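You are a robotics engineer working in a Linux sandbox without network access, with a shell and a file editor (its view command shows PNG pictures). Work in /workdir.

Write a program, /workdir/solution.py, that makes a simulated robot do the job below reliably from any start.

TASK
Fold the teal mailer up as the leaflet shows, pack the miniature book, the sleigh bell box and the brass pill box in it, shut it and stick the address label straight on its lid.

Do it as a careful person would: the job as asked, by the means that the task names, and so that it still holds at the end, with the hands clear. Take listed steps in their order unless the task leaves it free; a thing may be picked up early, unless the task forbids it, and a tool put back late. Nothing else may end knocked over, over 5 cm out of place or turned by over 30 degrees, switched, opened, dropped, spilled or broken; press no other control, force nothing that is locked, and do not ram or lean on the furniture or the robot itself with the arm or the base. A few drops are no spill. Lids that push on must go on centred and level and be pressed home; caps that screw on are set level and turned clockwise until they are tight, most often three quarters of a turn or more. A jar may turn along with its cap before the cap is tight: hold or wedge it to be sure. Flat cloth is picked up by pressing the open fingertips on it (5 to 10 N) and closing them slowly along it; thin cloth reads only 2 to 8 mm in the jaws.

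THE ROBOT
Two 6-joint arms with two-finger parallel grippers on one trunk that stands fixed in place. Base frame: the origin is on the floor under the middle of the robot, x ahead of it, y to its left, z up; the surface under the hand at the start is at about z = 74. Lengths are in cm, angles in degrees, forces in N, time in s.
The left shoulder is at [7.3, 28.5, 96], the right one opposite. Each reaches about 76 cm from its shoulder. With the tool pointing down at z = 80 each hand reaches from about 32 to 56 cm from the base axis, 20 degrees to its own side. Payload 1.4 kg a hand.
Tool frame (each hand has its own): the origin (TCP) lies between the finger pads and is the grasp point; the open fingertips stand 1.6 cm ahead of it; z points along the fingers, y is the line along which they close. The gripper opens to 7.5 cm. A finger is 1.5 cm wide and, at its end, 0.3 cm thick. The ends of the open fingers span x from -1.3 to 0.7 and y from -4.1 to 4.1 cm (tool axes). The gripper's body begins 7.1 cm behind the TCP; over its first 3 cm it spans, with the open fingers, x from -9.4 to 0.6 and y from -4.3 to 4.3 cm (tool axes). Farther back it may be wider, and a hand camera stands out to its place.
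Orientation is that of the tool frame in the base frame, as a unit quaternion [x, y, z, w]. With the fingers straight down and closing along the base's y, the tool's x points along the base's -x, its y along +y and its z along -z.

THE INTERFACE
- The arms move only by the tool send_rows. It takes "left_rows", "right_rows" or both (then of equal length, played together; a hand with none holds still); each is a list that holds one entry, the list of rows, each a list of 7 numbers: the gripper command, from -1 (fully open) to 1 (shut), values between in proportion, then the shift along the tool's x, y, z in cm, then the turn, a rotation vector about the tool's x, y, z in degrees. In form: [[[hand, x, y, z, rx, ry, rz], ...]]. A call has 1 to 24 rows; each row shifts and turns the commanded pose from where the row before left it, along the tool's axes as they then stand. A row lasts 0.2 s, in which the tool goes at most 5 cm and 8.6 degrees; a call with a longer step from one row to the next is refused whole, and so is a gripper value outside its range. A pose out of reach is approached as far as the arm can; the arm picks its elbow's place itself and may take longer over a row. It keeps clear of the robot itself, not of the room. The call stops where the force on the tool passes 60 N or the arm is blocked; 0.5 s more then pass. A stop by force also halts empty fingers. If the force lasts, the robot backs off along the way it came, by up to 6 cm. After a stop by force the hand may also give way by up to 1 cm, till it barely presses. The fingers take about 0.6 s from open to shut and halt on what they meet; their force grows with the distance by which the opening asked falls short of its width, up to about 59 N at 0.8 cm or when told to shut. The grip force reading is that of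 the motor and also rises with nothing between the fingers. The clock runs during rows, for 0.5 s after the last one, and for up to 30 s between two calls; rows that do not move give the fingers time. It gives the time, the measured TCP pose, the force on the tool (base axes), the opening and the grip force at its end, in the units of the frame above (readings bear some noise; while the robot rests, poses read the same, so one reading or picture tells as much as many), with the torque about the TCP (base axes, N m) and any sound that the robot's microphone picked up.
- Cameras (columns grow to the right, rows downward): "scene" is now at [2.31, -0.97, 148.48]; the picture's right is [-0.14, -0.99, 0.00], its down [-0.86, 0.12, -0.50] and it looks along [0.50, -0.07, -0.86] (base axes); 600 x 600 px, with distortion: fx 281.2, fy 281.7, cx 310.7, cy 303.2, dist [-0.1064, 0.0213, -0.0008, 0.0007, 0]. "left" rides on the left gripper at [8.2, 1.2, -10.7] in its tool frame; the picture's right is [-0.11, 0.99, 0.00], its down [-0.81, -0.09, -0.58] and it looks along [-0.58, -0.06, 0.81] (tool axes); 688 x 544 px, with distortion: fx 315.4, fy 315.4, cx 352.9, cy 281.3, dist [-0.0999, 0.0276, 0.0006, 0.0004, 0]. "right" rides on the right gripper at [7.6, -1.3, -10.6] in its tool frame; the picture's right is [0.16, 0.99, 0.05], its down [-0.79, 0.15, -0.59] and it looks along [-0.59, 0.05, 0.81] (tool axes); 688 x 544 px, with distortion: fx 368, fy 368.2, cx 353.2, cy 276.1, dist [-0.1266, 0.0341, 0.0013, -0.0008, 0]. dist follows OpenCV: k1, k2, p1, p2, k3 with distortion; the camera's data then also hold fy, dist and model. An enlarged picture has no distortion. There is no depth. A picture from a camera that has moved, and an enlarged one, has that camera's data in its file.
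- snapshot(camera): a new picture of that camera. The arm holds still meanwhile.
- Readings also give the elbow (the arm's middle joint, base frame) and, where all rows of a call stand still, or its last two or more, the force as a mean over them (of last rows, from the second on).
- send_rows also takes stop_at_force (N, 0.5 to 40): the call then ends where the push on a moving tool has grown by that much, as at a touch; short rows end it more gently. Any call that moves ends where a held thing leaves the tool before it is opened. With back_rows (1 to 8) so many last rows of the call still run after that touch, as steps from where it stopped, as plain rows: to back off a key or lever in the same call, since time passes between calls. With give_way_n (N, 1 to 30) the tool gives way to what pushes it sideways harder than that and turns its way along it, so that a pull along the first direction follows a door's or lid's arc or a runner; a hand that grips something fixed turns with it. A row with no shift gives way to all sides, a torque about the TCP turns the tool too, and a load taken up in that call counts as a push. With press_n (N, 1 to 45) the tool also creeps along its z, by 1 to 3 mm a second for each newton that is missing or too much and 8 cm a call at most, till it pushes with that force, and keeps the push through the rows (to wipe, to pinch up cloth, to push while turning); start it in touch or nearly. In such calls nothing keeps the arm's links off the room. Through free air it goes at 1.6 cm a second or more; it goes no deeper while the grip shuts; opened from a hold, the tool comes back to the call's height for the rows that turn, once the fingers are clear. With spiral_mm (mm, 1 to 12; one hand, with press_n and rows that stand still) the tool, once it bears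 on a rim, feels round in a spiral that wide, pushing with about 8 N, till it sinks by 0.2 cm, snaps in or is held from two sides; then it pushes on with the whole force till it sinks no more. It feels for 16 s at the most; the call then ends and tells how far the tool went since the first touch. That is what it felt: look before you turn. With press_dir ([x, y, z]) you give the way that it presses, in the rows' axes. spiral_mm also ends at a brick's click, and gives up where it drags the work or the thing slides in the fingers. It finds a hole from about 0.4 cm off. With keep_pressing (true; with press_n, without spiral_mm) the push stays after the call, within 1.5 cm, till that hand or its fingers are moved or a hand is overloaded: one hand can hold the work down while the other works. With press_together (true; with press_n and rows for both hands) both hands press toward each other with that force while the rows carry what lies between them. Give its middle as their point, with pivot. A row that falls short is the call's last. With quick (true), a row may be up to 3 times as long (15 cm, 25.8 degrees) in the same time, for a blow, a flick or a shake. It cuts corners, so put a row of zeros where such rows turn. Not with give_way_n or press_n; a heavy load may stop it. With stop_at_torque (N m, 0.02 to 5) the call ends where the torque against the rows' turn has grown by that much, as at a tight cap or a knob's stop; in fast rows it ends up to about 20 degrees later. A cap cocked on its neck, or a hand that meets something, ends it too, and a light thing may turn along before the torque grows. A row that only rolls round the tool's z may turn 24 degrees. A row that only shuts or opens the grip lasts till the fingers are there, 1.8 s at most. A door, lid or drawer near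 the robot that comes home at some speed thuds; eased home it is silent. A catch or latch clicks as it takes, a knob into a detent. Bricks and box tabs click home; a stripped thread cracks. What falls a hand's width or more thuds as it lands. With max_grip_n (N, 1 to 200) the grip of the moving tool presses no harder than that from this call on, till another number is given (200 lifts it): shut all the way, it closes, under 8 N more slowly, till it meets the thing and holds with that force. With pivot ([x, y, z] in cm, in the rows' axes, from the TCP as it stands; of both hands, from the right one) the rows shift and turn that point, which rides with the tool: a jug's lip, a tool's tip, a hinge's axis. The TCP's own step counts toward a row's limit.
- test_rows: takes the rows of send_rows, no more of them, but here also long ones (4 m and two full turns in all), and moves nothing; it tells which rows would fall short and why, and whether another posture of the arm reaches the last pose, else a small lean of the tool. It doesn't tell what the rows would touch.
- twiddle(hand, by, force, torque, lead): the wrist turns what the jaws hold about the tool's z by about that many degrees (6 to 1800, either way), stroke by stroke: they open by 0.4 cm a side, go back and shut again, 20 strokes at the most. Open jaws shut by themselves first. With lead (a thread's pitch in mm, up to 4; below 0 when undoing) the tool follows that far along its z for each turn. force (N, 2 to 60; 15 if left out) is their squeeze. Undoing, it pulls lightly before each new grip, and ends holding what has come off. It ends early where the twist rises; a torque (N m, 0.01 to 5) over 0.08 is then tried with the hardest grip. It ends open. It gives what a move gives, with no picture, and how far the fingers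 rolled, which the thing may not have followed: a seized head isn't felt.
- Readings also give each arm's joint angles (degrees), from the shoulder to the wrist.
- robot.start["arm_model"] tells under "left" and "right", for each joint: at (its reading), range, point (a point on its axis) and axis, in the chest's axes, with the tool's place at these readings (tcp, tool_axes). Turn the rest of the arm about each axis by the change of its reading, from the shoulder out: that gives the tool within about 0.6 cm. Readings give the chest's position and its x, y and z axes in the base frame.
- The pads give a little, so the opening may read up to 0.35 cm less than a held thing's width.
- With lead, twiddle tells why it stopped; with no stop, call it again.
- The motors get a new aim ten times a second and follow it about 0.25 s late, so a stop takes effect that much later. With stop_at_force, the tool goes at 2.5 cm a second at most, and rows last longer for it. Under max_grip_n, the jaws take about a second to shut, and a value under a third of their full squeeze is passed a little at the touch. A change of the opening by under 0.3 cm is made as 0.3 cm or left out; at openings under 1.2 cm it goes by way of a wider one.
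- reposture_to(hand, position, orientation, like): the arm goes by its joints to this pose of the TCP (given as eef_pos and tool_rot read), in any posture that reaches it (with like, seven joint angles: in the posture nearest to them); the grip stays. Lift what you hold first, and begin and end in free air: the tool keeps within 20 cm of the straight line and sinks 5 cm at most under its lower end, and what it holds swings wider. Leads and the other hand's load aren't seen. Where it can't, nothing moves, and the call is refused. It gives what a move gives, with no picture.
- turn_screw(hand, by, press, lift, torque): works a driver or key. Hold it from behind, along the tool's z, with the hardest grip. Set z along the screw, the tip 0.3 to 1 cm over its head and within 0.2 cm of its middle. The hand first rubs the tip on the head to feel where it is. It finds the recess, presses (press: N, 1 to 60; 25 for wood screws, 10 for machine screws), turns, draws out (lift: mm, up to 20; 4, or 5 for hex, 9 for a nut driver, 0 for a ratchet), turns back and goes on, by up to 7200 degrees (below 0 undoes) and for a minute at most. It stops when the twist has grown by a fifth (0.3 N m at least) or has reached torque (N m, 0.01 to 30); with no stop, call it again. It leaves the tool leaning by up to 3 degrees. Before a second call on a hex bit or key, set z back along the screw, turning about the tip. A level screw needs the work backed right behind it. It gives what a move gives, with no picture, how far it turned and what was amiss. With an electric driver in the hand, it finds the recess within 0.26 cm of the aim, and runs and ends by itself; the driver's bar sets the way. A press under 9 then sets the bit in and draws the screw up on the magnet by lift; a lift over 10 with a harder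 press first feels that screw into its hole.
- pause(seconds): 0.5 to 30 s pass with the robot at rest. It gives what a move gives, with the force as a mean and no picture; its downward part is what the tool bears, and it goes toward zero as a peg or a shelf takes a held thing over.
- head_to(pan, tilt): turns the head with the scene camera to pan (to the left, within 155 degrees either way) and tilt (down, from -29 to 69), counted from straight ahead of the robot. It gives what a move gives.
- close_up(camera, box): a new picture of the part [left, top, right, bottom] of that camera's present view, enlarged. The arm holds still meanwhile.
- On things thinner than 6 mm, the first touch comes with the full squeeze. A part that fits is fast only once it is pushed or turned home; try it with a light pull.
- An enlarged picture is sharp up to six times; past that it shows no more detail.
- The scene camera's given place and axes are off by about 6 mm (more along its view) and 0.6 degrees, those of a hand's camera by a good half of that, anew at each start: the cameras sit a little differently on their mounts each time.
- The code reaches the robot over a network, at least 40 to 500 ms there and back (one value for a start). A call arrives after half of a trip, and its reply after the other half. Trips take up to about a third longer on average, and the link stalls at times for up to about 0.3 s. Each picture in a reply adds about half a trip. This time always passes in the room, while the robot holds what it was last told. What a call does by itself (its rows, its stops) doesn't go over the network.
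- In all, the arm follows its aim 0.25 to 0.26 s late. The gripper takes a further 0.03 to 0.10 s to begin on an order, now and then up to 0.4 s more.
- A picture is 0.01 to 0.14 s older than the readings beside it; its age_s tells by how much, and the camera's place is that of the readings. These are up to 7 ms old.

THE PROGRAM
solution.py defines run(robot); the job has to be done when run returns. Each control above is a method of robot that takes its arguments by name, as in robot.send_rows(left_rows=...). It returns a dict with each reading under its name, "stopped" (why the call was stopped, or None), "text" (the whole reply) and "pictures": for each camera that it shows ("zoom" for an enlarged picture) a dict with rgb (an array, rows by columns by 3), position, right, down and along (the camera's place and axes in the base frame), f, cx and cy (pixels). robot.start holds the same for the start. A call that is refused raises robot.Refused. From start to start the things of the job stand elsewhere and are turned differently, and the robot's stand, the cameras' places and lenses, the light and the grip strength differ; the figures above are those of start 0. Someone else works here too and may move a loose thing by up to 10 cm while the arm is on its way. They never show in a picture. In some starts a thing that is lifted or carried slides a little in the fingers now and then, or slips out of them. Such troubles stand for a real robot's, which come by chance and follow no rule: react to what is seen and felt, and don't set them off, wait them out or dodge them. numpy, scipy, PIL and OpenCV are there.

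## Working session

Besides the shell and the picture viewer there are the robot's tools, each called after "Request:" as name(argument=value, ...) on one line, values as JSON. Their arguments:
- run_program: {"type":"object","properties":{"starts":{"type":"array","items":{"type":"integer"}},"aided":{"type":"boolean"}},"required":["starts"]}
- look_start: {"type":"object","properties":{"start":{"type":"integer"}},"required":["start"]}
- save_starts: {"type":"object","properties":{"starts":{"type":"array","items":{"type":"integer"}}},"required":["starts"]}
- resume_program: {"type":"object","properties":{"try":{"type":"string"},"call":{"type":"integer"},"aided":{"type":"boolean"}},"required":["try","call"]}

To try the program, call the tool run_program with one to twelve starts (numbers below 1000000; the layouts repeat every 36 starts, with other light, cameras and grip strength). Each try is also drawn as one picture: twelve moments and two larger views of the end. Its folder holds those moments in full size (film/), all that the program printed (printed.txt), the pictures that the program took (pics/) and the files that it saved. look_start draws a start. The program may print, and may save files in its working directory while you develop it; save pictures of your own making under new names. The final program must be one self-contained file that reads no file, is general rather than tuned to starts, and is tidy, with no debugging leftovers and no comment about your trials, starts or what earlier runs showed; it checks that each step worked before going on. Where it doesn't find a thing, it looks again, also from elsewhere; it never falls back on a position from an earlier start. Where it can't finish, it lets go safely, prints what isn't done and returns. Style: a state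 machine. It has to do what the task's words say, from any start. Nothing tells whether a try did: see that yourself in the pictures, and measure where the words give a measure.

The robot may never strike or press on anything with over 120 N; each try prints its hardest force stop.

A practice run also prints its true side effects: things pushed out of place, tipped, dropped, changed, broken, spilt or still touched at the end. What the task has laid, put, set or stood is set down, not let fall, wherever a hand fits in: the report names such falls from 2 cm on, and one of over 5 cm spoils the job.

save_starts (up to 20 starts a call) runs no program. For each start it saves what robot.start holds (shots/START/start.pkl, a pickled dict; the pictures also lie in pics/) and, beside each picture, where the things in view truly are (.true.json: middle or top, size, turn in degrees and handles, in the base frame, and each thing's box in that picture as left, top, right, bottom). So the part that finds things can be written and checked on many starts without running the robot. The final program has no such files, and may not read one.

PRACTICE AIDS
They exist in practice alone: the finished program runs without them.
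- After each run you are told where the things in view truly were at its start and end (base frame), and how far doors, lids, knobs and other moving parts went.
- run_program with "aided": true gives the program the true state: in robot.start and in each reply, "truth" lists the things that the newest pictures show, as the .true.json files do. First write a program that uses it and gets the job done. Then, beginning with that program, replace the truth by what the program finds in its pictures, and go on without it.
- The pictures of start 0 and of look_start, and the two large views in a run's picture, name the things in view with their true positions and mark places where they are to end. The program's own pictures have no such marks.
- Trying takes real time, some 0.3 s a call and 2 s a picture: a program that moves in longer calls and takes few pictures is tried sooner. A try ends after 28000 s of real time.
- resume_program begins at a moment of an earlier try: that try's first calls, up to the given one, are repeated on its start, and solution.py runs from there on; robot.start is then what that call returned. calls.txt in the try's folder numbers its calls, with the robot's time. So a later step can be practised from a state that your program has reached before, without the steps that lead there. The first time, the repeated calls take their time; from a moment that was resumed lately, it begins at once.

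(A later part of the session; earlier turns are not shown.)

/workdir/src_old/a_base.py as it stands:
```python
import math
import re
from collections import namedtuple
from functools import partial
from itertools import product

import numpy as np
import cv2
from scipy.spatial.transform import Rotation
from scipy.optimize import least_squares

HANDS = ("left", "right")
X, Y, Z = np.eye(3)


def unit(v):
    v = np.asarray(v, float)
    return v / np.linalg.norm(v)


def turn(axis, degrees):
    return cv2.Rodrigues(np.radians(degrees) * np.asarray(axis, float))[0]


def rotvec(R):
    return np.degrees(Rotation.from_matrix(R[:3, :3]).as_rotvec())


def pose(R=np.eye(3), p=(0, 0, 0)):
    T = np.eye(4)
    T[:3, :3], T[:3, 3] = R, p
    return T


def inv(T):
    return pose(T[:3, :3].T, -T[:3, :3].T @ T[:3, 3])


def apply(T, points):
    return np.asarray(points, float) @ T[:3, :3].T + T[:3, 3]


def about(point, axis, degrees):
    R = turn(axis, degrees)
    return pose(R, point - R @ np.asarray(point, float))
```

```bash
cd /workdir && cat src/a_base.py src/b_arm.py src/c_model.py
```

```text
import math
import re
from collections import namedtuple
from contextlib import suppress
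from functools import partial
from itertools import product

import numpy as np
import cv2
from scipy.spatial.transform import Rotation
from scipy.optimize import least_squares

HANDS = ("left", "right")
X, Y, Z = np.eye(3)


def unit(v):
    v = np.asarray(v, float)
    return v / np.linalg.norm(v)


def turn(axis, degrees):
    return cv2.Rodrigues(np.radians(degrees) * np.asarray(axis, float))[0]


def rotvec(R):
    return np.degrees(Rotation.from_matrix(R[:3, :3]).as_rotvec())


def pose(R=np.eye(3), p=(0, 0, 0)):
    T = np.eye(4)
    T[:3, :3], T[:3, 3] = R, p
    return T


def inv(T):
    return pose(T[:3, :3].T, -T[:3, :3].T @ T[:3, 3])


def apply(T, points):
    return np.asarray(points, float) @ T[:3, :3].T + T[:3, 3]


def about(point, axis, degrees):
    R = turn(axis, degrees)
    return pose(R, point - R @ np.asarray(point, float))


DOWN = np.diag([-1.0, 1.0, -1.0])


class Kinematics:
    """One arm's chain (a swivel, three pitch joints, a side tilt, a roll), sized from the robot's model."""

    def __init__(self, start, hand):
        model = start["arm_model"][hand]
        used = [i for i, (low, high) in enumerate(model["range"]) if high > low]
        points = np.array(model["point"])[used] + start["chest position"]
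        at, tilt_axis = np.array(model["at"])[used], unit(model["axis"][used[4]])
        self.range = np.array(model["range"])[used]
        self.range[4] -= self.range[4].mean()
        self.base = np.r_[points[0, :2], points[1, 2]]
        wrist = points[4] + tilt_axis * ((points[3] - points[4]) @ tilt_axis)
        self.lengths = np.linalg.norm(np.diff([self.base, *points[1:4], wrist], axis=0), axis=1)
        self.crook = np.degrees(np.arccos(unit(points[3] - points[2])[2])) - at[1] - at[2]
        self.wrist = np.array(model["tool_axes"]) @ (wrist - model["tcp"] - start["chest position"])

    def chain(self, q):
        """The tool's pose, and a point and the direction of each joint's axis."""
        swivel = turn(Z, q[0])
        pitches = np.radians([90, q[1], q[1] + q[2] + self.crook, q[1] + q[2] + q[3]])
        links = self.lengths[:, None] * (np.outer(np.sin(pitches), swivel[:, 0]) + np.outer(np.cos(pitches), Z))
        joints = self.base + np.cumsum(links, axis=0)
        R = swivel @ turn(Y, q[1] + q[2] + q[3]) @ turn(X, q[4])
        axes = np.array([Z, swivel[:, 1], swivel[:, 1], swivel[:, 1], R[:, 0], R[:, 2]])
        R = R @ turn(Z, q[5])
        return pose(R, joints[3] - R @ self.wrist), np.array([self.base, *joints, joints[3]]), axes

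    def solve(self, T, zeros=0.0):
        """Joint angles for a pose, and their least distance from a joint's end (negative out of reach)."""
        wrist = apply(T, self.wrist) - self.base
        swivel = math.degrees(math.atan2(wrist[1], wrist[0]))
        R = turn(Z, -swivel) @ T[:3, :3]
        pitch = math.pi - math.atan2(R[0, 2], -R[2, 2])
        tilt = -math.asin(max(-1.0, min(1.0, R[1, 2])))
        roll = math.atan2(R[1, 0], R[1, 1])
        offset, upper, fore, neck = self.lengths
        out = math.hypot(wrist[0], wrist[1]) - offset - neck * math.sin(pitch)
        up = wrist[2] - neck * math.cos(pitch)
        stretch = (out * out + up * up - upper * upper - fore * fore) / (2 * upper * fore)
        elbow = math.acos(max(-1.0, min(1.0, stretch)))
        shoulder = math.atan2(out, up) - math.atan2(fore * math.sin(elbow), upper + fore * math.cos(elbow))
        elbow -= math.radians(self.crook)
        q = np.r_[swivel, np.degrees([shoulder, elbow, pitch - shoulder - elbow, tilt, roll])] - zeros
        spare = min((q - self.range[:, 0]).min(), (self.range[:, 1] - q).min(), 200 * (1 - abs(stretch)))
        return q, spare


# The mailer's frame: x to its right, y toward the lid, z up from the table under its floor.
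CARD = 0.3
HALF_LONG, HALF_WIDE, HIGH = 9.82, 5.9, 6.31
EAR_X, WING_X, ROLL = 9.49, 8.72, 0.67
LID_Y, TUCK_Y = 12.23, 23.66


def mirrored(points, sx=1, sy=1):
    return [(sx * x, sy * y) for x, y in points]


def cut_pattern():
    """Each panel's parent, a point on its crease, the way it extends, and its outline."""
    def across(points):
        return points + mirrored(points, sx=-1)[::-1]

    def along(points):
        return points + mirrored(points, sy=-1)[::-1]

    top, inner = HALF_LONG + HIGH, HALF_LONG + HIGH + ROLL
    ear = [(EAR_X, 6.3), (14.5, 6.3), (14.9, 6.7), (14.9, 10.4), (12.42, 11.76), (EAR_X, 11.93)]
    wing = [(WING_X, 12.47), (9.55, 12.6), (10.4, 12.97), (11.2, 13.55), (12.1, 14.45), (13.05, 15.7),
            (14.05, 17.27), (14.05, 21.1), (WING_X, 22.95)]
    panels = {
        "floor": (None, (0, 0), Y, across([(HALF_LONG, -HALF_WIDE), (HALF_LONG, HALF_WIDE)])),
        "front": ("floor", (0, -HALF_WIDE), -Y,
                  across([(0.3, -11.1), (0.85, -11.5), (1.05, -12.14), (EAR_X, -12.14), (EAR_X, -HALF_WIDE)])),
        "back": ("floor", (0, HALF_WIDE), Y, across([(EAR_X, HALF_WIDE), (EAR_X, LID_Y)])),
        "lid": ("back", (0, LID_Y), Y, across([(WING_X, LID_Y), (WING_X, TUCK_Y)])),
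        "tuck": ("lid", (0, TUCK_Y), Y,
                 across([(8.22, TUCK_Y), (8.22, 26.95), (8.04, 27.87), (7.52, 28.65), (6.74, 29.17), (5.82, 29.35)])),
    }
    for s in (-1, 1):
        panels["outer", s] = ("floor", (s * HALF_LONG, 0), s * X,
                              mirrored(along([(HALF_LONG, HALF_WIDE), (10.4, 6.05), (top, 6.05)]), s))
        panels["top", s] = (("outer", s), (s * top, 0), s * X, mirrored(along([(top, 5.63), (inner, 5.61)]), s))
        panels["inner", s] = (("top", s), (s * inner, 0), s * X, mirrored(along([(inner, 5.61), (22.8, 5.33)]), s))
        panels["front ear", s] = ("front", (s * EAR_X, 0), s * X, mirrored(ear, s, -1))
        panels["back ear", s] = ("back", (s * EAR_X, 0), s * X, mirrored(ear, s))
        panels["wing", s] = ("lid", (s * WING_X, 0), s * X, mirrored(wing, s))
    return panels


PANELS = cut_pattern()
SLOTS = [mirrored([(8.88, 1.86), (9.36, 1.86), (9.36, 4.33), (8.88, 4.33)], sx, sy)
         for sx in (-1, 1) for sy in (-1, 1)]


def folded(angles):
    """For each panel, the motion that takes it from the flat blank to its folded place."""
    places = {}
    for name, (parent, crease, outward, _) in PANELS.items():
        places[name] = np.eye(4) if parent is None else places[parent] @ about(
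            np.array([*crease, CARD / 2]), (outward[1], -outward[0], 0), angles.get(name, 0.0))
    return places


class Picture:
    """A picture with its camera's lens and pose."""

    def __init__(self, data):
        self.rgb = np.asarray(data["rgb"])
        axes = Rotation.from_matrix(np.array([data["right"], data["down"], data["along"]]).T).as_matrix()
        self.T = pose(axes, data["position"])
        self.focal = np.array([data["f"], data.get("fy", data["f"])])
        self.centre = np.array([data["cx"], data["cy"]])
        self.dist = np.array(data.get("dist", np.zeros(5)), float)
        self.hidden = np.zeros(self.rgb.shape[:2], np.uint8)

    def hide(self, solids):
        """Marks the pixels that convex solids cover, each given by its corners."""
        for corners in solids:
            local = apply(inv(self.T), corners)
            local = local[local[:, 2] > 0.2 * np.linalg.norm(local, axis=1)]
            if len(local) > 2:
                cv2.fillConvexPoly(self.hidden, cv2.convexHull(self.pixels(local).astype(np.int32)), 1)

    def pixels(self, points):
        """Pixels of points that are given in the camera's own frame."""
        depth = np.maximum(points[..., 2], 0.05)
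        x, y = points[..., 0] / depth, points[..., 1] / depth
        k1, k2, p1, p2, _ = self.dist
        r = np.minimum(x * x + y * y, 4.0)
        gain = 1 + k1 * r + k2 * r * r
        bent = np.stack([x * gain + 2 * p1 * x * y + p2 * (r + 2 * x * x),
                         y * gain + 2 * p2 * x * y + p1 * (r + 2 * y * y)], -1)
        return np.clip(bent * self.focal + self.centre, -2e4, 2e4)

    def project(self, points):
        return self.pixels(apply(inv(self.T), points))

    def rays(self, pixels):
        flat = (np.asarray(pixels, float).reshape(-1, 1, 2) - self.centre) / self.focal
        flat = cv2.undistortPoints(flat, np.eye(3), self.dist).reshape(-1, 2)
        return np.c_[flat, np.ones(len(flat))] @ self.T[:3, :3].T

    def on_level(self, points, z):
        """Where the lines of sight through points meet a level."""
        rays = points - self.T[:3, 3]
        return self.T[:3, 3] + rays * ((z - self.T[2, 3]) / rays[:, 2:])

    def shows(self, pixels, margin=2):
        size = np.array(self.rgb.shape[1::-1])
        cells = np.clip(np.round(pixels), 0, size - 1).astype(int)
        return (((pixels >= margin) & (pixels <= size - 1 - margin)).all(-1)
                & (self.hidden[cells[..., 1], cells[..., 0]] == 0))


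def sample(image, pixels):
    pixels = pixels.astype(np.float32)
    return cv2.remap(image, pixels[..., 0], pixels[..., 1], cv2.INTER_LINEAR, borderMode=cv2.BORDER_REPLICATE)
```

```bash
cd /workdir && cat src/d_rig.py
```

```text
class Trouble(Exception):
    """A step of the job cannot be carried out."""


OPEN = 7.5
FRICTION_LAG = np.array([0.14, 0.33, 0.27, 0.2, 0.3, 0.3])
JOINT_STIFFNESS = np.array([78.0, 78.0, 78.0, 11.0, 11.0, 11.0])
TIP = np.array([0.1, 0.0, 1.6])
MID_POSTURE = np.array([0.0, 30.0, 100.0, 35.0, 0.0, 0.0])
# Spreads of an arm's errors: joint zeros, gains and bends, swivel play, link lengths, base, camera aim.
ARM_SPREAD = np.repeat([2.5, 0.25, 0.2, 0.15, 0.23, 0.9, 0.8, 0.3], [6, 6, 6, 1, 4, 3, 3, 3])


def twist(x, centre=np.zeros(3)):
    return pose(p=x[:3]) @ about(centre, x[3:], 1.0)


def block(xs, ys, zs):
    return np.array(list(product(xs, ys, zs)), float)


def between(A, B, share):
    return pose(A[:3, :3] @ turn(rotvec(inv(A) @ B), share), A[:3, 3] + share * (B[:3, 3] - A[:3, 3]))


def apart(A, B):
    return np.linalg.norm(A[:3, 3] - B[:3, 3]), np.linalg.norm(rotvec(inv(A) @ B))


class Boxes:
    """Obstacles, each given by a frame and the corners that it bounds."""

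    def __init__(self, boxes):
        self.frames = np.array([inv(frame) for frame, _ in boxes])
        self.low, self.high = (np.array([[bound(corners, 0)] for _, corners in boxes]) for bound in (np.min, np.max))

    def gaps(self, points):
        """Each point's distance from the nearest box, negative inside."""
        local = points @ self.frames[:, :3, :3].transpose(0, 2, 1) + self.frames[:, None, :3, 3]
        beyond = np.maximum(self.low - local, local - self.high)
        return (np.linalg.norm(np.maximum(beyond, 0), axis=2) + np.minimum(beyond.max(2), 0)).min(0)


CHEST = Boxes([(np.eye(4), block((-12, 16), (-42, 42), (87, 90)))])
# Shifts of the hand at the start and at the end of a swing.
DETOURS = sorted(product((0 * Z, 8 * Z, 15 * Z, 8 * X, 8 * Z - 7 * X), repeat=2), key=lambda pair: np.abs(pair).sum())

# A hand's pose, its opening (None keeps it) and the force in newtons that its fingertips exert there.
Station = namedtuple("Station", "pose opening push", defaults=(None, (0.0, 0.0, 0.0)))


class Arm:
    """An arm's readings and command, and the calibration that links them to the hand's true pose."""

    def __init__(self, start, name):
        self.name, self.side = name, 1 if name == "right" else -1
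        self.kinematics = Kinematics(start, name)
        self.read(start)
        self.command, self.grip, self.adrift = self.reading, self.opening, True
        self.given_mount = inv(self.reading) @ Picture(start["pictures"][name]).T
        self.camera_at = self.given_mount[:3, 3]
        self.errors, self.lead = np.zeros(len(ARM_SPREAD)), np.zeros(6)
        self.sightings = []
        self.aim, self.push = self.pose(), np.zeros(3)

    def read(self, reply):
        self.reading = pose(Rotation.from_quat(reply[self.name + "_tool_rot"]).as_matrix(),
                            reply[self.name + "_eef_pos"])
        self.opening = reply[self.name + "_opening"]
        self.force = np.array(reply[self.name + "_contact_force"])

    def mount(self):
        return pose(self.given_mount[:3, :3] @ turn(self.errors[29:], 1.0), self.camera_at)

    def model(self, q, play, slopes=False):
        """The true tool pose at these joint readings, and if asked how it changes with the errors."""
        e = self.errors
        swing = (q - MID_POSTURE - [35 * self.side, 0, 0, 0, 0, 0]) / [50, 50, 50, 50, 50, 80]
        T, points, axes = self.kinematics.chain(
            q + e[:6] + e[6:12] * swing + e[12:18] * swing ** 2 + np.eye(6)[0] * e[18] * play)
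        links = np.diff(points[:5], axis=0) / self.kinematics.lengths[:, None]
        T = twist(e[23:29], points[0]) @ pose(p=e[19:23] @ links) @ T
        if not slopes:
            return T
        camera = T @ self.mount()
        joints = np.c_[np.radians(np.cross(axes, camera[:3, 3] - points)), axes]
        base = np.c_[np.radians(np.cross(np.eye(3), camera[:3, 3] - points[0])), np.eye(3)]
        return T, np.vstack([joints, joints * swing[:, None], joints * swing[:, None] ** 2, joints[0] * play,
                             np.c_[links, 0 * links], np.eye(6)[:3], base,
                             np.c_[np.zeros((3, 3)), camera[:3, :3].T]]).T

    def play(self):
        return self.lead[0] / FRICTION_LAG[0]

    def at(self, q):
        return self.model(q, self.play())

    def pose(self):
        return self.at(self.kinematics.solve(self.reading)[0])

    def joints_for(self, T):
        """The joint readings at which the hand truly has this pose, and their spare range."""
        q, spare = self.kinematics.solve(T)
        for _ in range(3):
            q, spare = self.kinematics.solve(self.kinematics.chain(q + self.errors[:6])[0]
                                             @ inv(self.model(q, self.play())) @ T, self.errors[:6])
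        return q, spare

    def within_reach(self, T, spot=TIP, spare=3.0, most=20):
        """The pose, leaned toward the shoulder and rolled about a spot of the hand as far as the joints need."""
        point = apply(T, spot)
        axis = unit(np.cross(point - self.kinematics.base, Z))
        for lean in range(most):
            option = about(point, axis, lean) @ T
            q, left = self.joints_for(option)
            excess = abs(q[5]) + spare + 0.5 - self.kinematics.range[5, 1]
            if 0 < excess < 15:
                option = option @ about(spot, Z, -excess * np.sign(q[5]))
                left = self.joints_for(option)[1]
            if left >= spare:
                return option
        return T

    def give(self, q):
        """By how many degrees each joint yields to a newton at the fingertips, along each axis."""
        T, points, axes = self.kinematics.chain(q)
        return np.degrees(np.cross(axes, apply(T, TIP) - points) / 100 / JOINT_STIFFNESS[:, None])

    def pushing(self):
        """The force that the fingertips exert, from how far the joints lag behind their command."""
        q, wanted = (self.kinematics.solve(T)[0] for T in (self.reading, self.command))
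        return np.linalg.lstsq(self.give(q), wanted - self.lead - q, rcond=None)[0]

    def solids(self):
        """Convex hulls around the arm; the first five, the gripper, show in its own camera."""
        T, half = self.pose(), self.opening / 2
        parts = [block((-9.7, 0.9), (-4.6, 4.6), (-10.5, -6.8))]
        for s in (-1, 1):
            parts += [np.vstack([block((-0.6, 0.8), (half - 0.15, half + 0.45), (1.75,)),
                                 block((-6.5, 0.9), (half - 0.15, half + 2.2), (-4.4,))]) * [1, s, 1],
                      block((-9.6, 0.9), (half - 0.15, half + 2.4), (-7, -4.2)) * [1, s, 1]]
        parts += [block((-8, -1), (-3.5, 3.5), (-20, -10)),
                  np.vstack([block((-1, 0), (-1.2, 1.2), (-13, -10)),
                             self.camera_at + block((-2, 3), (-2.3, 2.3), (-3.5, 1))])]
        joints, cube = self.kinematics.chain(self.kinematics.solve(T)[0])[1], block(*[(-4, 4)] * 3)
        return [apply(T, part) for part in parts] + [np.vstack([a + cube, b + cube])
                                                     for a, b in zip(joints[1:4], joints[2:5])]

    def gaps(self, q, opening, obstacles):
        """About how many cm a posture keeps from the joints' ends, and each part from the chest and obstacles."""
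        def balls(T, joints):
            return np.vstack([joints[2:5], (joints[2] + joints[3]) / 2, apply(T, parts)])

        parts = np.vstack([self.camera_at, block((-8, -4.4, -1), (-3.5, 3.5), (-8,)),
                           *(block((x,), (-opening / 2, opening / 2), (z,)) for x, z in ((-1.5, -3), (0, 1)))])
        radii = np.repeat([4, 2, 0.6], [4, 9, 2])
        true = balls(self.at(q), self.kinematics.chain(q + self.errors[:6])[1])
        nearest = np.min([obstacles.gaps(true), CHEST.gaps(true), CHEST.gaps(balls(*self.kinematics.chain(q)[:2]))], 0)
        return np.r_[((self.kinematics.range - q[:, None]) * [-1, 1]).min() / 3, nearest - radii]

    def room(self, T, obstacles):
        """The least of those gaps at a pose, the fingers' apart."""
        q, spare = self.joints_for(T)
        return min(spare / 3, self.gaps(q, OPEN, obstacles)[:-4].min())

    def way(self, end, opening, obstacles, speed):
        """Postures, a row apart, that lead to an end posture directly or else by the freest detour."""
        start, best = self.joints_for(self.aim)[0], None
        wanted = np.minimum(np.minimum(self.gaps(start, opening, obstacles), self.gaps(end, opening, obstacles)), 2.5)
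        for first, last in DETOURS:
            marks = [start, *(self.joints_for(pose(p=shift) @ self.at(q))[0]
                              for shift, q in ((first, start), (last, end)) if np.any(shift)), end]
            postures = []
            for a, b in zip(marks, marks[1:]):
                poses = [self.at(q) for q in np.linspace(a, b, 5)]
                rows = 4 * max(max(np.divide(apart(A, B), (0.2 * speed, 7.6))) for A, B in zip(poses, poses[1:]))
                postures += [*np.linspace(a, b, max(1, math.ceil(rows)) + 1)[1:]]
            lack = max((wanted - self.gaps(q, opening, obstacles)).max() for q in postures)
            if best is None or lack < best[0] - 0.3:
                best = lack, postures
            if best[0] < 0.6:
                break
        log('way', self.name, best[0], first, last) if best[0] > .6 else 0
        return best[1]

    def calibrate(self):
        """Fits the errors to the camera poses that were measured against the mailer."""
        for _ in range(5):
            H, g = np.diag(ARM_SPREAD ** -2.0), -self.errors / ARM_SPREAD ** 2
            for q, play, seen, spread in self.sightings:
                T, J = self.model(q, play, slopes=True)
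                camera = T @ self.mount()
                miss = np.r_[seen[:3, 3] - camera[:3, 3], rotvec(seen @ inv(camera))]
                weight = np.linalg.inv(spread + 0.08 ** 2 * np.eye(6))
                H, g = H + J.T @ weight @ J, g + J.T @ weight @ miss
            self.errors = self.errors + np.linalg.solve(H, g)


class Rig:
    """Moves the hands along paths of true poses and takes pictures."""

    def __init__(self, robot):
        self.robot = robot
        self.left, self.right = (Arm(robot.start, name) for name in HANDS)
        self.arms = {-1: self.left, 1: self.right}
        self.scene_mount = np.eye(4)
        self.clicks = 0

    def take(self, reply):
        for arm in self.arms.values():
            arm.read(reply)
        self.clicks += reply["text"].count("click")
        return reply

    def wait(self, seconds=0.5):
        self.take(self.robot.pause(seconds=seconds))

    def move(self, paths, speed=10.0, **options):
        """Leads hands through their stations or plain poses, all in step."""
        tracks = {arm: [Station(arm.aim, arm.grip, arm.push)] for arm in paths}
        for stations in zip(*paths.values()):
            legs = {}
            for arm, station in zip(paths, stations):
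                start, (T, opening, push) = tracks[arm][-1], station if isinstance(station, tuple) else Station(station)
                legs[arm] = (start, Station(T, start.opening if opening is None else opening, np.array(push, float)))
            rows = max(max(np.divide((*apart(a.pose, b.pose), np.linalg.norm(a.push - b.push)),
                                     (0.2 * speed, min(7.0, 2.5 + 0.5 * speed), 2.5))) for a, b in legs.values())
            rows = max(1, math.ceil(rows - 0.02))
            for arm, (a, b) in legs.items():
                tracks[arm] += [Station(between(a.pose, b.pose, share), a.opening + share * (b.opening - a.opening),
                                        a.push + share * (b.push - a.push)) for share in np.arange(1, rows + 1) / rows]
        return self.follow({arm: track[1:] for arm, track in tracks.items()}, options)

    def follow(self, tracks, options):
        tracks = {arm: [Station(arm.within_reach(T), *rest) for T, *rest in track] for arm, track in tracks.items()}
        joints = {arm: [arm.joints_for(T) for T, _, _ in [Station(arm.aim)] + track] for arm, track in tracks.items()}
        for arm, postures in joints.items():
            worst = min(postures[1:], key=lambda posture: posture[1])
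            if worst[1] < 0.5:
                raise Trouble(f"the {arm.name} hand cannot reach along its path (joints {worst[0].round()})")
        first = 0
        while first < len(next(iter(tracks.values()))):
            rows = {arm.name + "_rows": [[self.row(arm, track[k], joints[arm][k][0], joints[arm][k + 1][0])
                                          for k in range(first, min(first + 24, len(track)))]]
                    for arm, track in tracks.items()}
            reply = self.take(self.robot.send_rows(**rows, **options))
            let_go = re.search(r"row (\d+).*held thing left", reply["text"])
            first += int(let_go[1]) if let_go else 24
            if reply["stopped"] or "out of reach" in reply["text"]:
                for arm in tracks:
                    arm.command, arm.adrift = arm.reading, True
                    if not let_go:
                        arm.aim, arm.push = arm.pose(), np.zeros(3)
                if not let_go:
                    raise Trouble(f"a move was cut short ({reply['stopped'] or 'out of reach'})")

    def anchor(self, arm):
        """Gives a resting arm its commanded pose anew, since a stopped call leaves that pose in doubt."""
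        self.take(self.robot.reposture_to(hand=arm.name, position=arm.command[:3, 3].tolist(),
                                          orientation=Rotation.from_matrix(arm.command[:3, :3]).as_quat().tolist()))
        arm.adrift = False

    @staticmethod
    def row(arm, station, before, after):
        """The row for one step; each joint's command leads by what friction and the push hold it back."""
        arm.aim, arm.grip, arm.push = station
        arm.lead = np.clip(arm.lead + after - before, -FRICTION_LAG, FRICTION_LAG)
        command = arm.kinematics.chain(after + arm.lead + arm.give(after) @ arm.push)[0]
        step = inv(arm.command) @ command
        shift, spin = step[:3, 3], rotvec(step)
        share = 1 / max(1.0, np.linalg.norm(shift) / 4.9, np.linalg.norm(spin) / 8.5)
        arm.command = arm.command @ pose(turn(spin, share), shift * share)
        return [float(v) for v in (np.clip(1 - 2 * arm.grip / OPEN, -1, 1), *shift * share, *spin * share)]

    def picture(self, arm=None, box=None):
        """A picture from a hand's camera or the head's, with the camera's calibrated pose."""
        name = arm.name if arm else "scene"
        if box is None:
            picture = Picture(self.robot.snapshot(camera=name)["pictures"][name])
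        else:
            picture = Picture(self.robot.close_up(camera=name, box=[int(v) for v in box])["pictures"]["zoom"])
        picture.arm = arm
        if arm:
            arm.reading = picture.T @ inv(arm.given_mount)
            picture.T = arm.pose() @ arm.mount()
        else:
            picture.T = picture.T @ self.scene_mount
        for other in self.arms.values():
            picture.hide(other.solids()[:5] if other is arm else other.solids())
        return picture
```

```bash
cd /workdir && cat src/e_vision.py
```

```text
NAMES = list(PANELS)
OUTLINES = [np.array([(x, y, CARD / 2) for x, y in panel[3]]) for panel in PANELS.values()]
PATTERN_SCALE, PATTERN_CORNER = 20, np.array([-24.0, -13.0])


def pattern_map():
    """The flat blank as a raster that holds each spot's panel number."""
    raster = np.full((44 * PATTERN_SCALE, 48 * PATTERN_SCALE), -1, np.int16)
    for k, outline in [*enumerate(panel[3] for panel in PANELS.values()), *((-1, slot) for slot in SLOTS)]:
        cv2.fillPoly(raster, [np.round((outline - PATTERN_CORNER) * PATTERN_SCALE).astype(np.int32)], k)
    return raster


PATTERN = pattern_map()


def panel_at(points):
    cells = np.round((np.clip(points[..., :2], -99, 99) - PATTERN_CORNER) * PATTERN_SCALE).astype(int)
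    return PATTERN[np.clip(cells[..., 1], 0, len(PATTERN) - 1), np.clip(cells[..., 0], 0, PATTERN.shape[1] - 1)]


def edge_samples():
    """Points along every panel's rim: place, outward direction, panel, and the panel beyond it or -1."""
    rows = []
    for k, outline, sense in ([(k, panel[3], 1) for k, panel in enumerate(PANELS.values())]
                              + [(0, slot, -1) for slot in SLOTS]):
        outline = np.array(outline, float)
        sense *= np.sign(cv2.contourArea(outline.astype(np.float32), True))
        for a, b in zip(outline, np.roll(outline, -1, 0)):
            count = max(1, int(np.linalg.norm(b - a) / 0.45))
            outward = sense * unit([b[1] - a[1], a[0] - b[0]])
            rows += [[*(a + (b - a) * (i + 0.5) / count), CARD / 2, *outward, 0, k] for i in range(count)]
    rows = np.array(rows)
    return rows[:, :3], rows[:, 3:6], rows[:, 6].astype(int), panel_at(rows[:, :3] + 0.12 * rows[:, 3:6])


RIM, RIM_OUT, RIM_PANEL, RIM_BEYOND = edge_samples()


def carried_by(name):
    """Which panels turn along with this one."""
    def hangs_on(other):
        return other is not None and (other == name or hangs_on(PANELS[other][0]))
    return np.array([hangs_on(other) for other in NAMES])


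def teal_of(picture):
    """How teal each pixel is: in grey levels, and as a share of its brightness."""
    if not hasattr(picture, "teal"):
        image = cv2.GaussianBlur(picture.rgb.astype(np.float32), (0, 0), 0.7)
        red, green, blue = image.transpose(2, 0, 1)
        level = (green + blue) / 2 - red
        share = (level - np.maximum(np.abs(green - blue) - 0.6 * level, 0)) / ((green + blue) / 2 + 8)
        picture.teal = np.dstack([level, share, red])
    return picture.teal


class Mailer:
    """Where the mailer lies and how far each crease is folded."""

    def __init__(self, T):
        self.T, self.angles = T, {name: 0.0 for name in NAMES[1:]}

    def places(self, angles=None):
        return np.array([self.T @ place for place in folded({**self.angles, **(angles or {})}).values()])

    def place(self, name, angles=None):
        return self.T @ folded({**self.angles, **(angles or {})})[name]


def first_hit(places, eye, points):
    """The share of the way from the eye to each point at which a panel is met first."""
    nearest = np.full(len(points), np.inf)
    for k, place in enumerate(places):
        back = inv(place)
        start, ends = apply(back, eye), apply(back, points)
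        for face in (0.0, CARD):
            share = (face - start[2]) / (ends[:, 2] - start[2] + 1e-9)
            hit = (panel_at(start + share[:, None] * (ends - start)) == k) & (share > 0)
            nearest = np.where(hit, np.minimum(nearest, share), nearest)
    return nearest


def visible_rim(picture, places, using=None):
    """The rim points at which teal should end in a picture: places, panels, pixels and normals.

    Teal ends at the mailer's outline, and on both sides of the brown stripe of a cut edge.
    """
    def dot(a, b):
        return (a * b).sum(1, keepdims=True)

    def units(vectors):
        return vectors / (np.sqrt(dot(vectors, vectors)) + 1e-9)

    chosen = np.arange(len(RIM)) if using is None else np.flatnonzero(using[RIM_PANEL])
    eye, panel, cut = picture.T[:3, 3], RIM_PANEL[chosen], RIM_BEYOND[chosen, None] < 0
    R = places[panel, :3, :3]
    middles = np.einsum("nij,nj->ni", R, RIM[chosen]) + places[panel, :3, 3]
    outward, normal = np.einsum("nij,nj->ni", R, RIM_OUT[chosen]), R[:, :, 2]
    distance, view, tangent = np.linalg.norm(eye - middles, axis=1), units(eye - middles), np.cross(normal, outward)
    across, facing = units(np.cross(tangent, view)), dot(view, normal)
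    striped = cut[:, 0] & (dot(view, outward)[:, 0] * CARD * picture.focal[0] / distance > 2.0)
    away, through = across * np.sign(dot(across, outward)), across * np.sign(dot(across, normal))
    kinds = [(~striped & (np.abs(facing[:, 0]) > 0.12), np.where(cut, np.sign(facing) * normal, away), away),
             (striped, -normal, through), (striped, normal, -through)]
    rows = np.concatenate([np.flatnonzero(mask) for mask, _, _ in kinds])
    points = middles[rows] + CARD / 2 * np.vstack([offset[mask] for mask, offset, _ in kinds])
    across = np.vstack([way[mask] for mask, _, way in kinds])
    pixels = picture.project(points)
    normals = picture.project(points + 0.02 * across) - pixels
    along = units(picture.project(points + 0.02 * tangent[rows]) - pixels)
    normals = units(normals - along * dot(normals, along))
    beside = first_hit(places, eye, points + np.where(striped[rows, None], -0.2, 0.2) * across)
    keep = ((first_hit(places, eye, points) > 1 - 0.6 / distance[rows]) & (np.isfinite(beside) == striped[rows])
            & picture.shows(pixels, 4) & (-view[rows] @ picture.T[:3, 2] > 0.3))
    return points[keep], panel[rows][keep], pixels[keep], normals[keep]


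def edge_profiles(picture, pixels, normals, reach):
    """Along each normal: the steps in pixels, how fast the teal drops, and how clearly it ends there."""
    steps = np.arange(-int(reach) - 4, int(reach) + 4.1, 0.5)
    spots = pixels[:, None] + steps[None, :, None] * normals[:, None]
    level, share, _ = sample(teal_of(picture), spots).transpose(2, 0, 1)
    inside = picture.shows(spots, 1)
    drop = level[:, 3:-7] - level[:, 7:-3]
    ends = ((share[:, :-10] > 0.2) & (level[:, 8:-2] < 0.62 * level[:, :-10]) & inside[:, :-10] & inside[:, 10:]
            & (drop >= np.roll(drop, 1, 1)) & (drop >= np.roll(drop, -1, 1)))
    return steps[5:-5], drop, ends * drop / (np.abs(level[:, :-10]) + 10)


def find_edges(picture, pixels, normals, reach):
    """How far along each normal the teal ends, within a reach in pixels, and whether it does."""
    steps, drop, merit = edge_profiles(picture, pixels, normals, reach.max())
    merit = merit * (np.abs(steps) <= reach[:, None]) * np.exp(-0.5 * (steps / reach[:, None]) ** 2)
    rows, best = np.arange(len(pixels)), np.clip(merit.argmax(1), 1, len(steps) - 2)
    before, peak, after = (drop[rows, best + k] for k in (-1, 0, 1))
    nudge = 0.25 * (before - after) / np.minimum(before - 2 * peak + after, -1e-3)
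    return steps[best] + np.clip(nudge, -0.5, 0.5), merit[rows, best] > 0.12


def edge_slopes(picture, points, pixels, normals):
    """By how many pixels each rim point moves along its normal for a cm along each axis."""
    return np.stack([((picture.project(points + 0.01 * e) - pixels) * normals).sum(1) * 100 for e in np.eye(3)], 1)


def search_place(mailer, picture, slide, using):
    """Slides and turns the mailer on the table to where most rim points of some panels meet an edge."""
    points, _, pixels, normals = visible_rim(picture, mailer.places(), using)
    if len(points) < 20:
        return
    scale = picture.focal[0] / np.linalg.norm(mailer.T[:3, 3] - picture.T[:3, 3])
    steps, _, merit = edge_profiles(picture, pixels, normals, 2 * slide * scale)
    near = np.minimum(cv2.GaussianBlur(np.float32(merit > 0.12), (0, 1), 0.5 * scale) * 1.25 * scale, 1)
    slope = edge_slopes(picture, points, pixels, normals)
    J = np.c_[slope[:, :2], np.radians(np.cross(points - mailer.T[:3, 3], slope)[:, 2])]
    shifts = np.linspace(-slide, slide, 2 * math.ceil(slide / 0.3) + 1)
    moves = block(shifts, shifts, 4 * shifts)
    cells = np.clip(np.round((moves @ J.T - steps[0]) * 2), 0, len(steps) - 1).astype(int)
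    votes = near[np.arange(len(points)), cells].sum(1) - 3 * ((moves / [1, 1, 4] / slide) ** 2).sum(1)
    x, y, yaw = moves[votes.argmax()]
    mailer.T = twist([x, y, 0, 0, 0, yaw], mailer.T[:3, 3]) @ mailer.T


def in_pixels(picture, points, length):
    return np.clip(length * picture.focal[0] / np.linalg.norm(points - picture.T[:3, 3], axis=1), 2.5, 70)


def fit_mailer(mailer, pictures, slide, creases, cameras, reaches, using=None):
    """Fits the model's rim to the pictures, changing the mailer and the pictures' camera poses.

    slide, creases and cameras give how far the mailer's place (cm), its angles (degrees, by name) and each
    camera (cm, degrees) may be off; reaches are the search widths of the rounds, in cm. Returns for each
    panel how many rim points were expected and how many matched, and the covariance of the unknowns.
    """
    spread = np.r_[slide, slide, 5 * slide, list(creases.values()), np.repeat(np.ravel(cameras), 3)] + 1e-4
    total, first_camera = np.zeros(len(spread)), 3 + len(creases)
    for reach in reaches:
        places, blocks, misses, scales, panels = mailer.places(), [], [], [], []
        expected = np.zeros(len(NAMES))
        for k, picture in enumerate(pictures):
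            points, panel, pixels, normals = visible_rim(picture, places, using)
            expected += np.bincount(panel, minlength=len(NAMES))
            if not len(points):
                continue
            width = in_pixels(picture, points, reach)
            miss, found = find_edges(picture, pixels, normals, width)
            slope = edge_slopes(picture, points, pixels, normals)

            def turning(centre):
                return np.radians(np.cross(points - centre, slope))

            J = np.zeros((len(points), len(spread)))
            J[:, :2], J[:, 2] = slope[:, :2], turning(mailer.T[:3, 3])[:, 2]
            for j, name in enumerate(creases):
                _, crease, outward, _ = PANELS[name]
                place = places[NAMES.index(name)]
                axis = place[:3, :3] @ [outward[1], -outward[0], 0]
                J[:, 3 + j] = turning(apply(place, [*crease, CARD / 2])) @ axis * carried_by(name)[panel]
            J[:, first_camera + 6 * k:][:, :6] = -np.c_[slope, turning(picture.T[:3, 3])]
            blocks.append(J[found])
            misses.append(miss[found])
            scales.append(width[found] / 4)
            panels.append(panel[found])
        if not blocks:
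            return expected, 0 * expected, np.diag(spread ** 2)
        J, miss, scale, panel = (np.concatenate(part) for part in (blocks, misses, scales, panels))
        step = np.zeros(len(spread))
        for widen in (3.0, 2.0, 1.4, 1.0, 1.0, 1.0):
            weight = 0.3 / ((widen * scale) ** 2 + (miss - J @ step) ** 2)
            H = J.T @ (weight[:, None] * J) + np.diag(spread ** -2.0)
            step = np.linalg.solve(H, J.T @ (weight * miss) - total / spread ** 2)
        total += step
        mailer.T = twist([*step[:2], 0, 0, 0, step[2]], mailer.T[:3, 3]) @ mailer.T
        for name, change in zip(creases, step[3:]):
            mailer.angles[name] += change
        for picture, change in zip(pictures, step[first_camera:].reshape(-1, 6)):
            picture.T = twist(change, picture.T[:3, 3]) @ picture.T
    matched = np.bincount(panel[np.abs(miss - J @ step) < 1.6 * scale], minlength=len(NAMES))
    return expected, matched, np.linalg.inv(H)


def agreement(places, pictures, using, reach):
    """How many rim points of some panels meet an edge in the pictures, less a share of those that do not."""
    total = 0.0
    for picture in pictures:
        points, _, pixels, normals = visible_rim(picture, places, using)
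        if len(points):
            width = in_pixels(picture, points, reach)
            miss, found = find_edges(picture, pixels, normals, width)
            total += (found * (1 - 0.5 * (miss / width) ** 2) - 0.35).sum()
    return total


def track_mailer(mailer, pictures, slide, ranges):
    """Finds the mailer anew after it slid by up to so many cm and creases moved within (low, high) ranges."""
    cameras = [(0.15, 0.4) if picture.arm else (0.02, 0.02) for picture in pictures]

    def steady(unknown):
        return ~np.any([carried_by(name) for name in unknown] + [np.zeros(len(NAMES), bool)], axis=0)

    for reach in (slide, slide / 3):
        search_place(mailer, pictures[0], reach, steady(ranges))
    fit_mailer(mailer, pictures, min(slide, 0.5), {}, cameras, (0.5, 0.3), steady(ranges))
    unknown = sorted(ranges, key=NAMES.index)
    for k, name in enumerate(unknown):
        using, (low, high) = carried_by(name) & steady(unknown[k + 1:]), ranges[name]
        mailer.angles[name] = max(np.arange(low, high + 1, 2.0 if using.sum() > 3 else 4.0),
                                  key=lambda angle: agreement(mailer.places({name: angle}), pictures, using, 0.35))
    loose = {name: 6.0 if name in ranges else 1.5 for name in NAMES[1:]}
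    return fit_mailer(mailer, pictures, min(slide, 0.3), loose, cameras, (0.5, 0.3, 0.2, 0.2))[:2]


TIP_CORNER = np.array([0.62, 3.88, 1.6])


def sight_fingertips(arm, pictures):
    """The camera's place on the hand, from the open fingertips' dark outlines against the table."""
    lens, rays = pictures[0], []
    grey = np.percentile([picture.rgb[..., 1] for picture in pictures], 70, axis=0).astype(np.float32)
    for side in (-1, 1):
        corner = TIP_CORNER * [1, side, 1]
        tip, root = lens.pixels(apply(inv(arm.mount()), [corner, corner + [0.1, 0.1 * side, -1.6]]))
        along, steps = unit(root - tip), np.arange(-36, 36, 0.25)
        spots = tip + steps[:, None, None] * along + steps[None, :, None] * [along[1], -along[0]]
        patch = sample(grey, spots)
        dark = patch < (np.median(patch[:40]) + np.percentile(patch[-20:], 10)) / 2
        _, parts = cv2.connectedComponents(dark.astype(np.uint8))
        finger = parts == np.bincount(parts[-1][dark[-1]], minlength=1).argmax()
        row = finger.any(1).argmax()
        if not 0 < row < len(steps) - 30:
            raise Trouble(f"the {arm.name} fingertips do not show in their camera")
        ray = lens.rays(spots[row, int(np.flatnonzero(finger[row + 6]).mean())])[0]
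        rays.append(unit(arm.mount()[:3, :3] @ lens.T[:3, :3].T @ ray))
    depths = np.linalg.lstsq(np.c_[-rays[0], rays[1]], 2 * TIP_CORNER * Y, rcond=None)[0]
    return TIP_CORNER * [1, 0, 1] - depths @ rays / 2


def plan_view(picture, image, frame, half, step):
    """An image resampled on a square of a frame's plane, rows along its x: places, values and which are seen."""
    marks = np.arange(-round(half / step), round(half / step) + 1) * step
    grid = apply(frame, np.dstack([*np.meshgrid(marks, marks, indexing="ij"), np.zeros((len(marks),) * 2)]))
    pixels = picture.project(grid)
    return grid, sample(image, pixels), picture.shows(pixels)


def match_sketch(picture, image, solids, frame, half, step, yaws):
    """The pose near a frame at which shaded convex solids best match an image of a picture, and how well."""
    def detail(view):
        return cv2.GaussianBlur(view, (0, 0), 0.8) - cv2.GaussianBlur(view, (0, 0), 8)

    best = frame, 0.0
    for yaw in yaws:
        turned = frame @ pose(turn(Z, yaw))
        outlines = [apply(inv(turned), picture.on_level(apply(turned, corners), frame[2, 3]))[:, 1::-1] / step
                    for _, corners in solids]
        rim = round(np.abs(np.vstack(outlines)).max() + 3 / step)
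        sketch = np.zeros((2 * rim + 1,) * 2, np.float32)
        for (shade, _), outline in zip(solids, outlines):
            cv2.fillConvexPoly(sketch, cv2.convexHull(np.int32(np.round(outline) + rim)), shade)
        grid, view, seen = plan_view(picture, np.float32(image), turned, half + rim * step, step)
        view, sketch = detail(view) * seen, detail(sketch)
        energy = cv2.boxFilter(view * view, -1, sketch.shape, normalize=False)[rim:-rim, rim:-rim]
        score = cv2.matchTemplate(view, sketch, cv2.TM_CCORR) / np.sqrt((energy + 5) * (sketch * sketch).sum())
        _, peak, _, (column, row) = cv2.minMaxLoc(score)
        if peak > best[1]:
            best = pose(turned[:3, :3], grid[row + rim, column + rim]), peak
    return best


def search_mailer(mailer, picture, half, yaws):
    """Moves the mailer to where its shape best matches the teal in a picture; tells how well it does."""
    solids = [(1.0, apply(place, outline)) for place, outline in zip(folded(mailer.angles).values(), OUTLINES)]
    teal = teal_of(picture)[..., 1] > 0.22
    rough, _ = match_sketch(picture, teal, solids, mailer.T, half, 0.6, yaws)
    mailer.T, match = match_sketch(picture, teal, solids, rough, 4, 0.3, range(-8, 9, 2))
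    return match


# The label's frame: x along its lines of text, y toward the feeder's back. Its front strip overhangs.
LABEL_X, LABEL_Y, FEEDER_HIGH = 5.0, 4.6, 7.5
LABEL = block((-LABEL_X, LABEL_X), (-LABEL_Y, LABEL_Y), (0,))
FEEDER = block((-6, 6), (-2.2, 9.6), (-FEEDER_HIGH, 0))
TRAY = block((-6.8, 6.8), (-11.6, 11.6), (0, 1.2))
CARTON = block((-8.5, 8.5), (-6.5, 6.5), (0, 12.5))


def match_label(picture, frame, half, step, yaws):
    """The pose of a light label on a dark feeder near a frame, and how well it matches."""
    return match_sketch(picture, np.log(picture.rgb.mean(2) + 40), [(-0.75, FEEDER), (0.25, LABEL)], frame, half, step, yaws)


Colour = namedtuple("Colour", "hue hue_range saturation")
BROWN = Colour(33, 16, 0.3)
# A thing to pack: the colour and size of the patch on its top, and its height.
Thing = namedtuple("Thing", "name colour long wide high")
PILL_BOX = Thing("pill box", Colour(0, 20, 0.55), 3.0, 3.0, 1.7)
BOOK = Thing("book", Colour(112, 38, 0.22), 6.8, 5.0, 1.6)
BELL_BOX = Thing("sleigh bell box", Colour(228, 24, 0.4), 7.5, 4.8, 2.0)
THINGS = PILL_BOX, BOOK, BELL_BOX


def coloured(picture, colour):
    """The pixels that have a colour, once the cast of the picture's grey parts is taken out."""
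    image = cv2.GaussianBlur(picture.rgb.astype(np.float32), (0, 0), 0.7) + 1
    grey = image[(image.min(2) > 0.65 * image.max(2)) & (image.min(2) > 45)]
    image *= np.median(grey.mean(1, keepdims=True) / grey, axis=0) if len(grey) else 1
    hue, saturation, value = cv2.cvtColor(image, cv2.COLOR_RGB2HSV).transpose(2, 0, 1)
    return np.uint8((np.abs((hue - colour.hue + 180) % 360 - 180) < colour.hue_range)
                    & (saturation > colour.saturation) & (saturation * value > 12))


def find_thing(picture, thing, frame, half, step):
    """The pose (x along its length) and width of a thing's top in a frame's plane, or None."""
    grid, mask, seen = plan_view(picture, coloured(picture, thing.colour), frame, half, step)
    mask = cv2.morphologyEx(mask * seen, cv2.MORPH_CLOSE, np.ones((round(0.25 / step) * 2 + 1,) * 2))
    mask = cv2.morphologyEx(mask, cv2.MORPH_OPEN, np.ones((round(0.5 / step) * 2 + 1,) * 2))
    best, least = None, 0.8
    for outline in cv2.findContours(mask, cv2.RETR_EXTERNAL, cv2.CHAIN_APPROX_SIMPLE)[0]:
        middle, sides, yaw = cv2.minAreaRect(np.float32(outline[:, 0, ::-1] - len(grid) // 2) * step)
        misfit = np.abs(np.log((np.sort(sides) + step) / [thing.wide, thing.long])).sum()
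        if misfit < least:
            best, least = (frame @ pose(turn(Z, yaw + 90 * (sides[1] > sides[0])), (*middle, 0)), min(sides) + step), misfit
    return best
```

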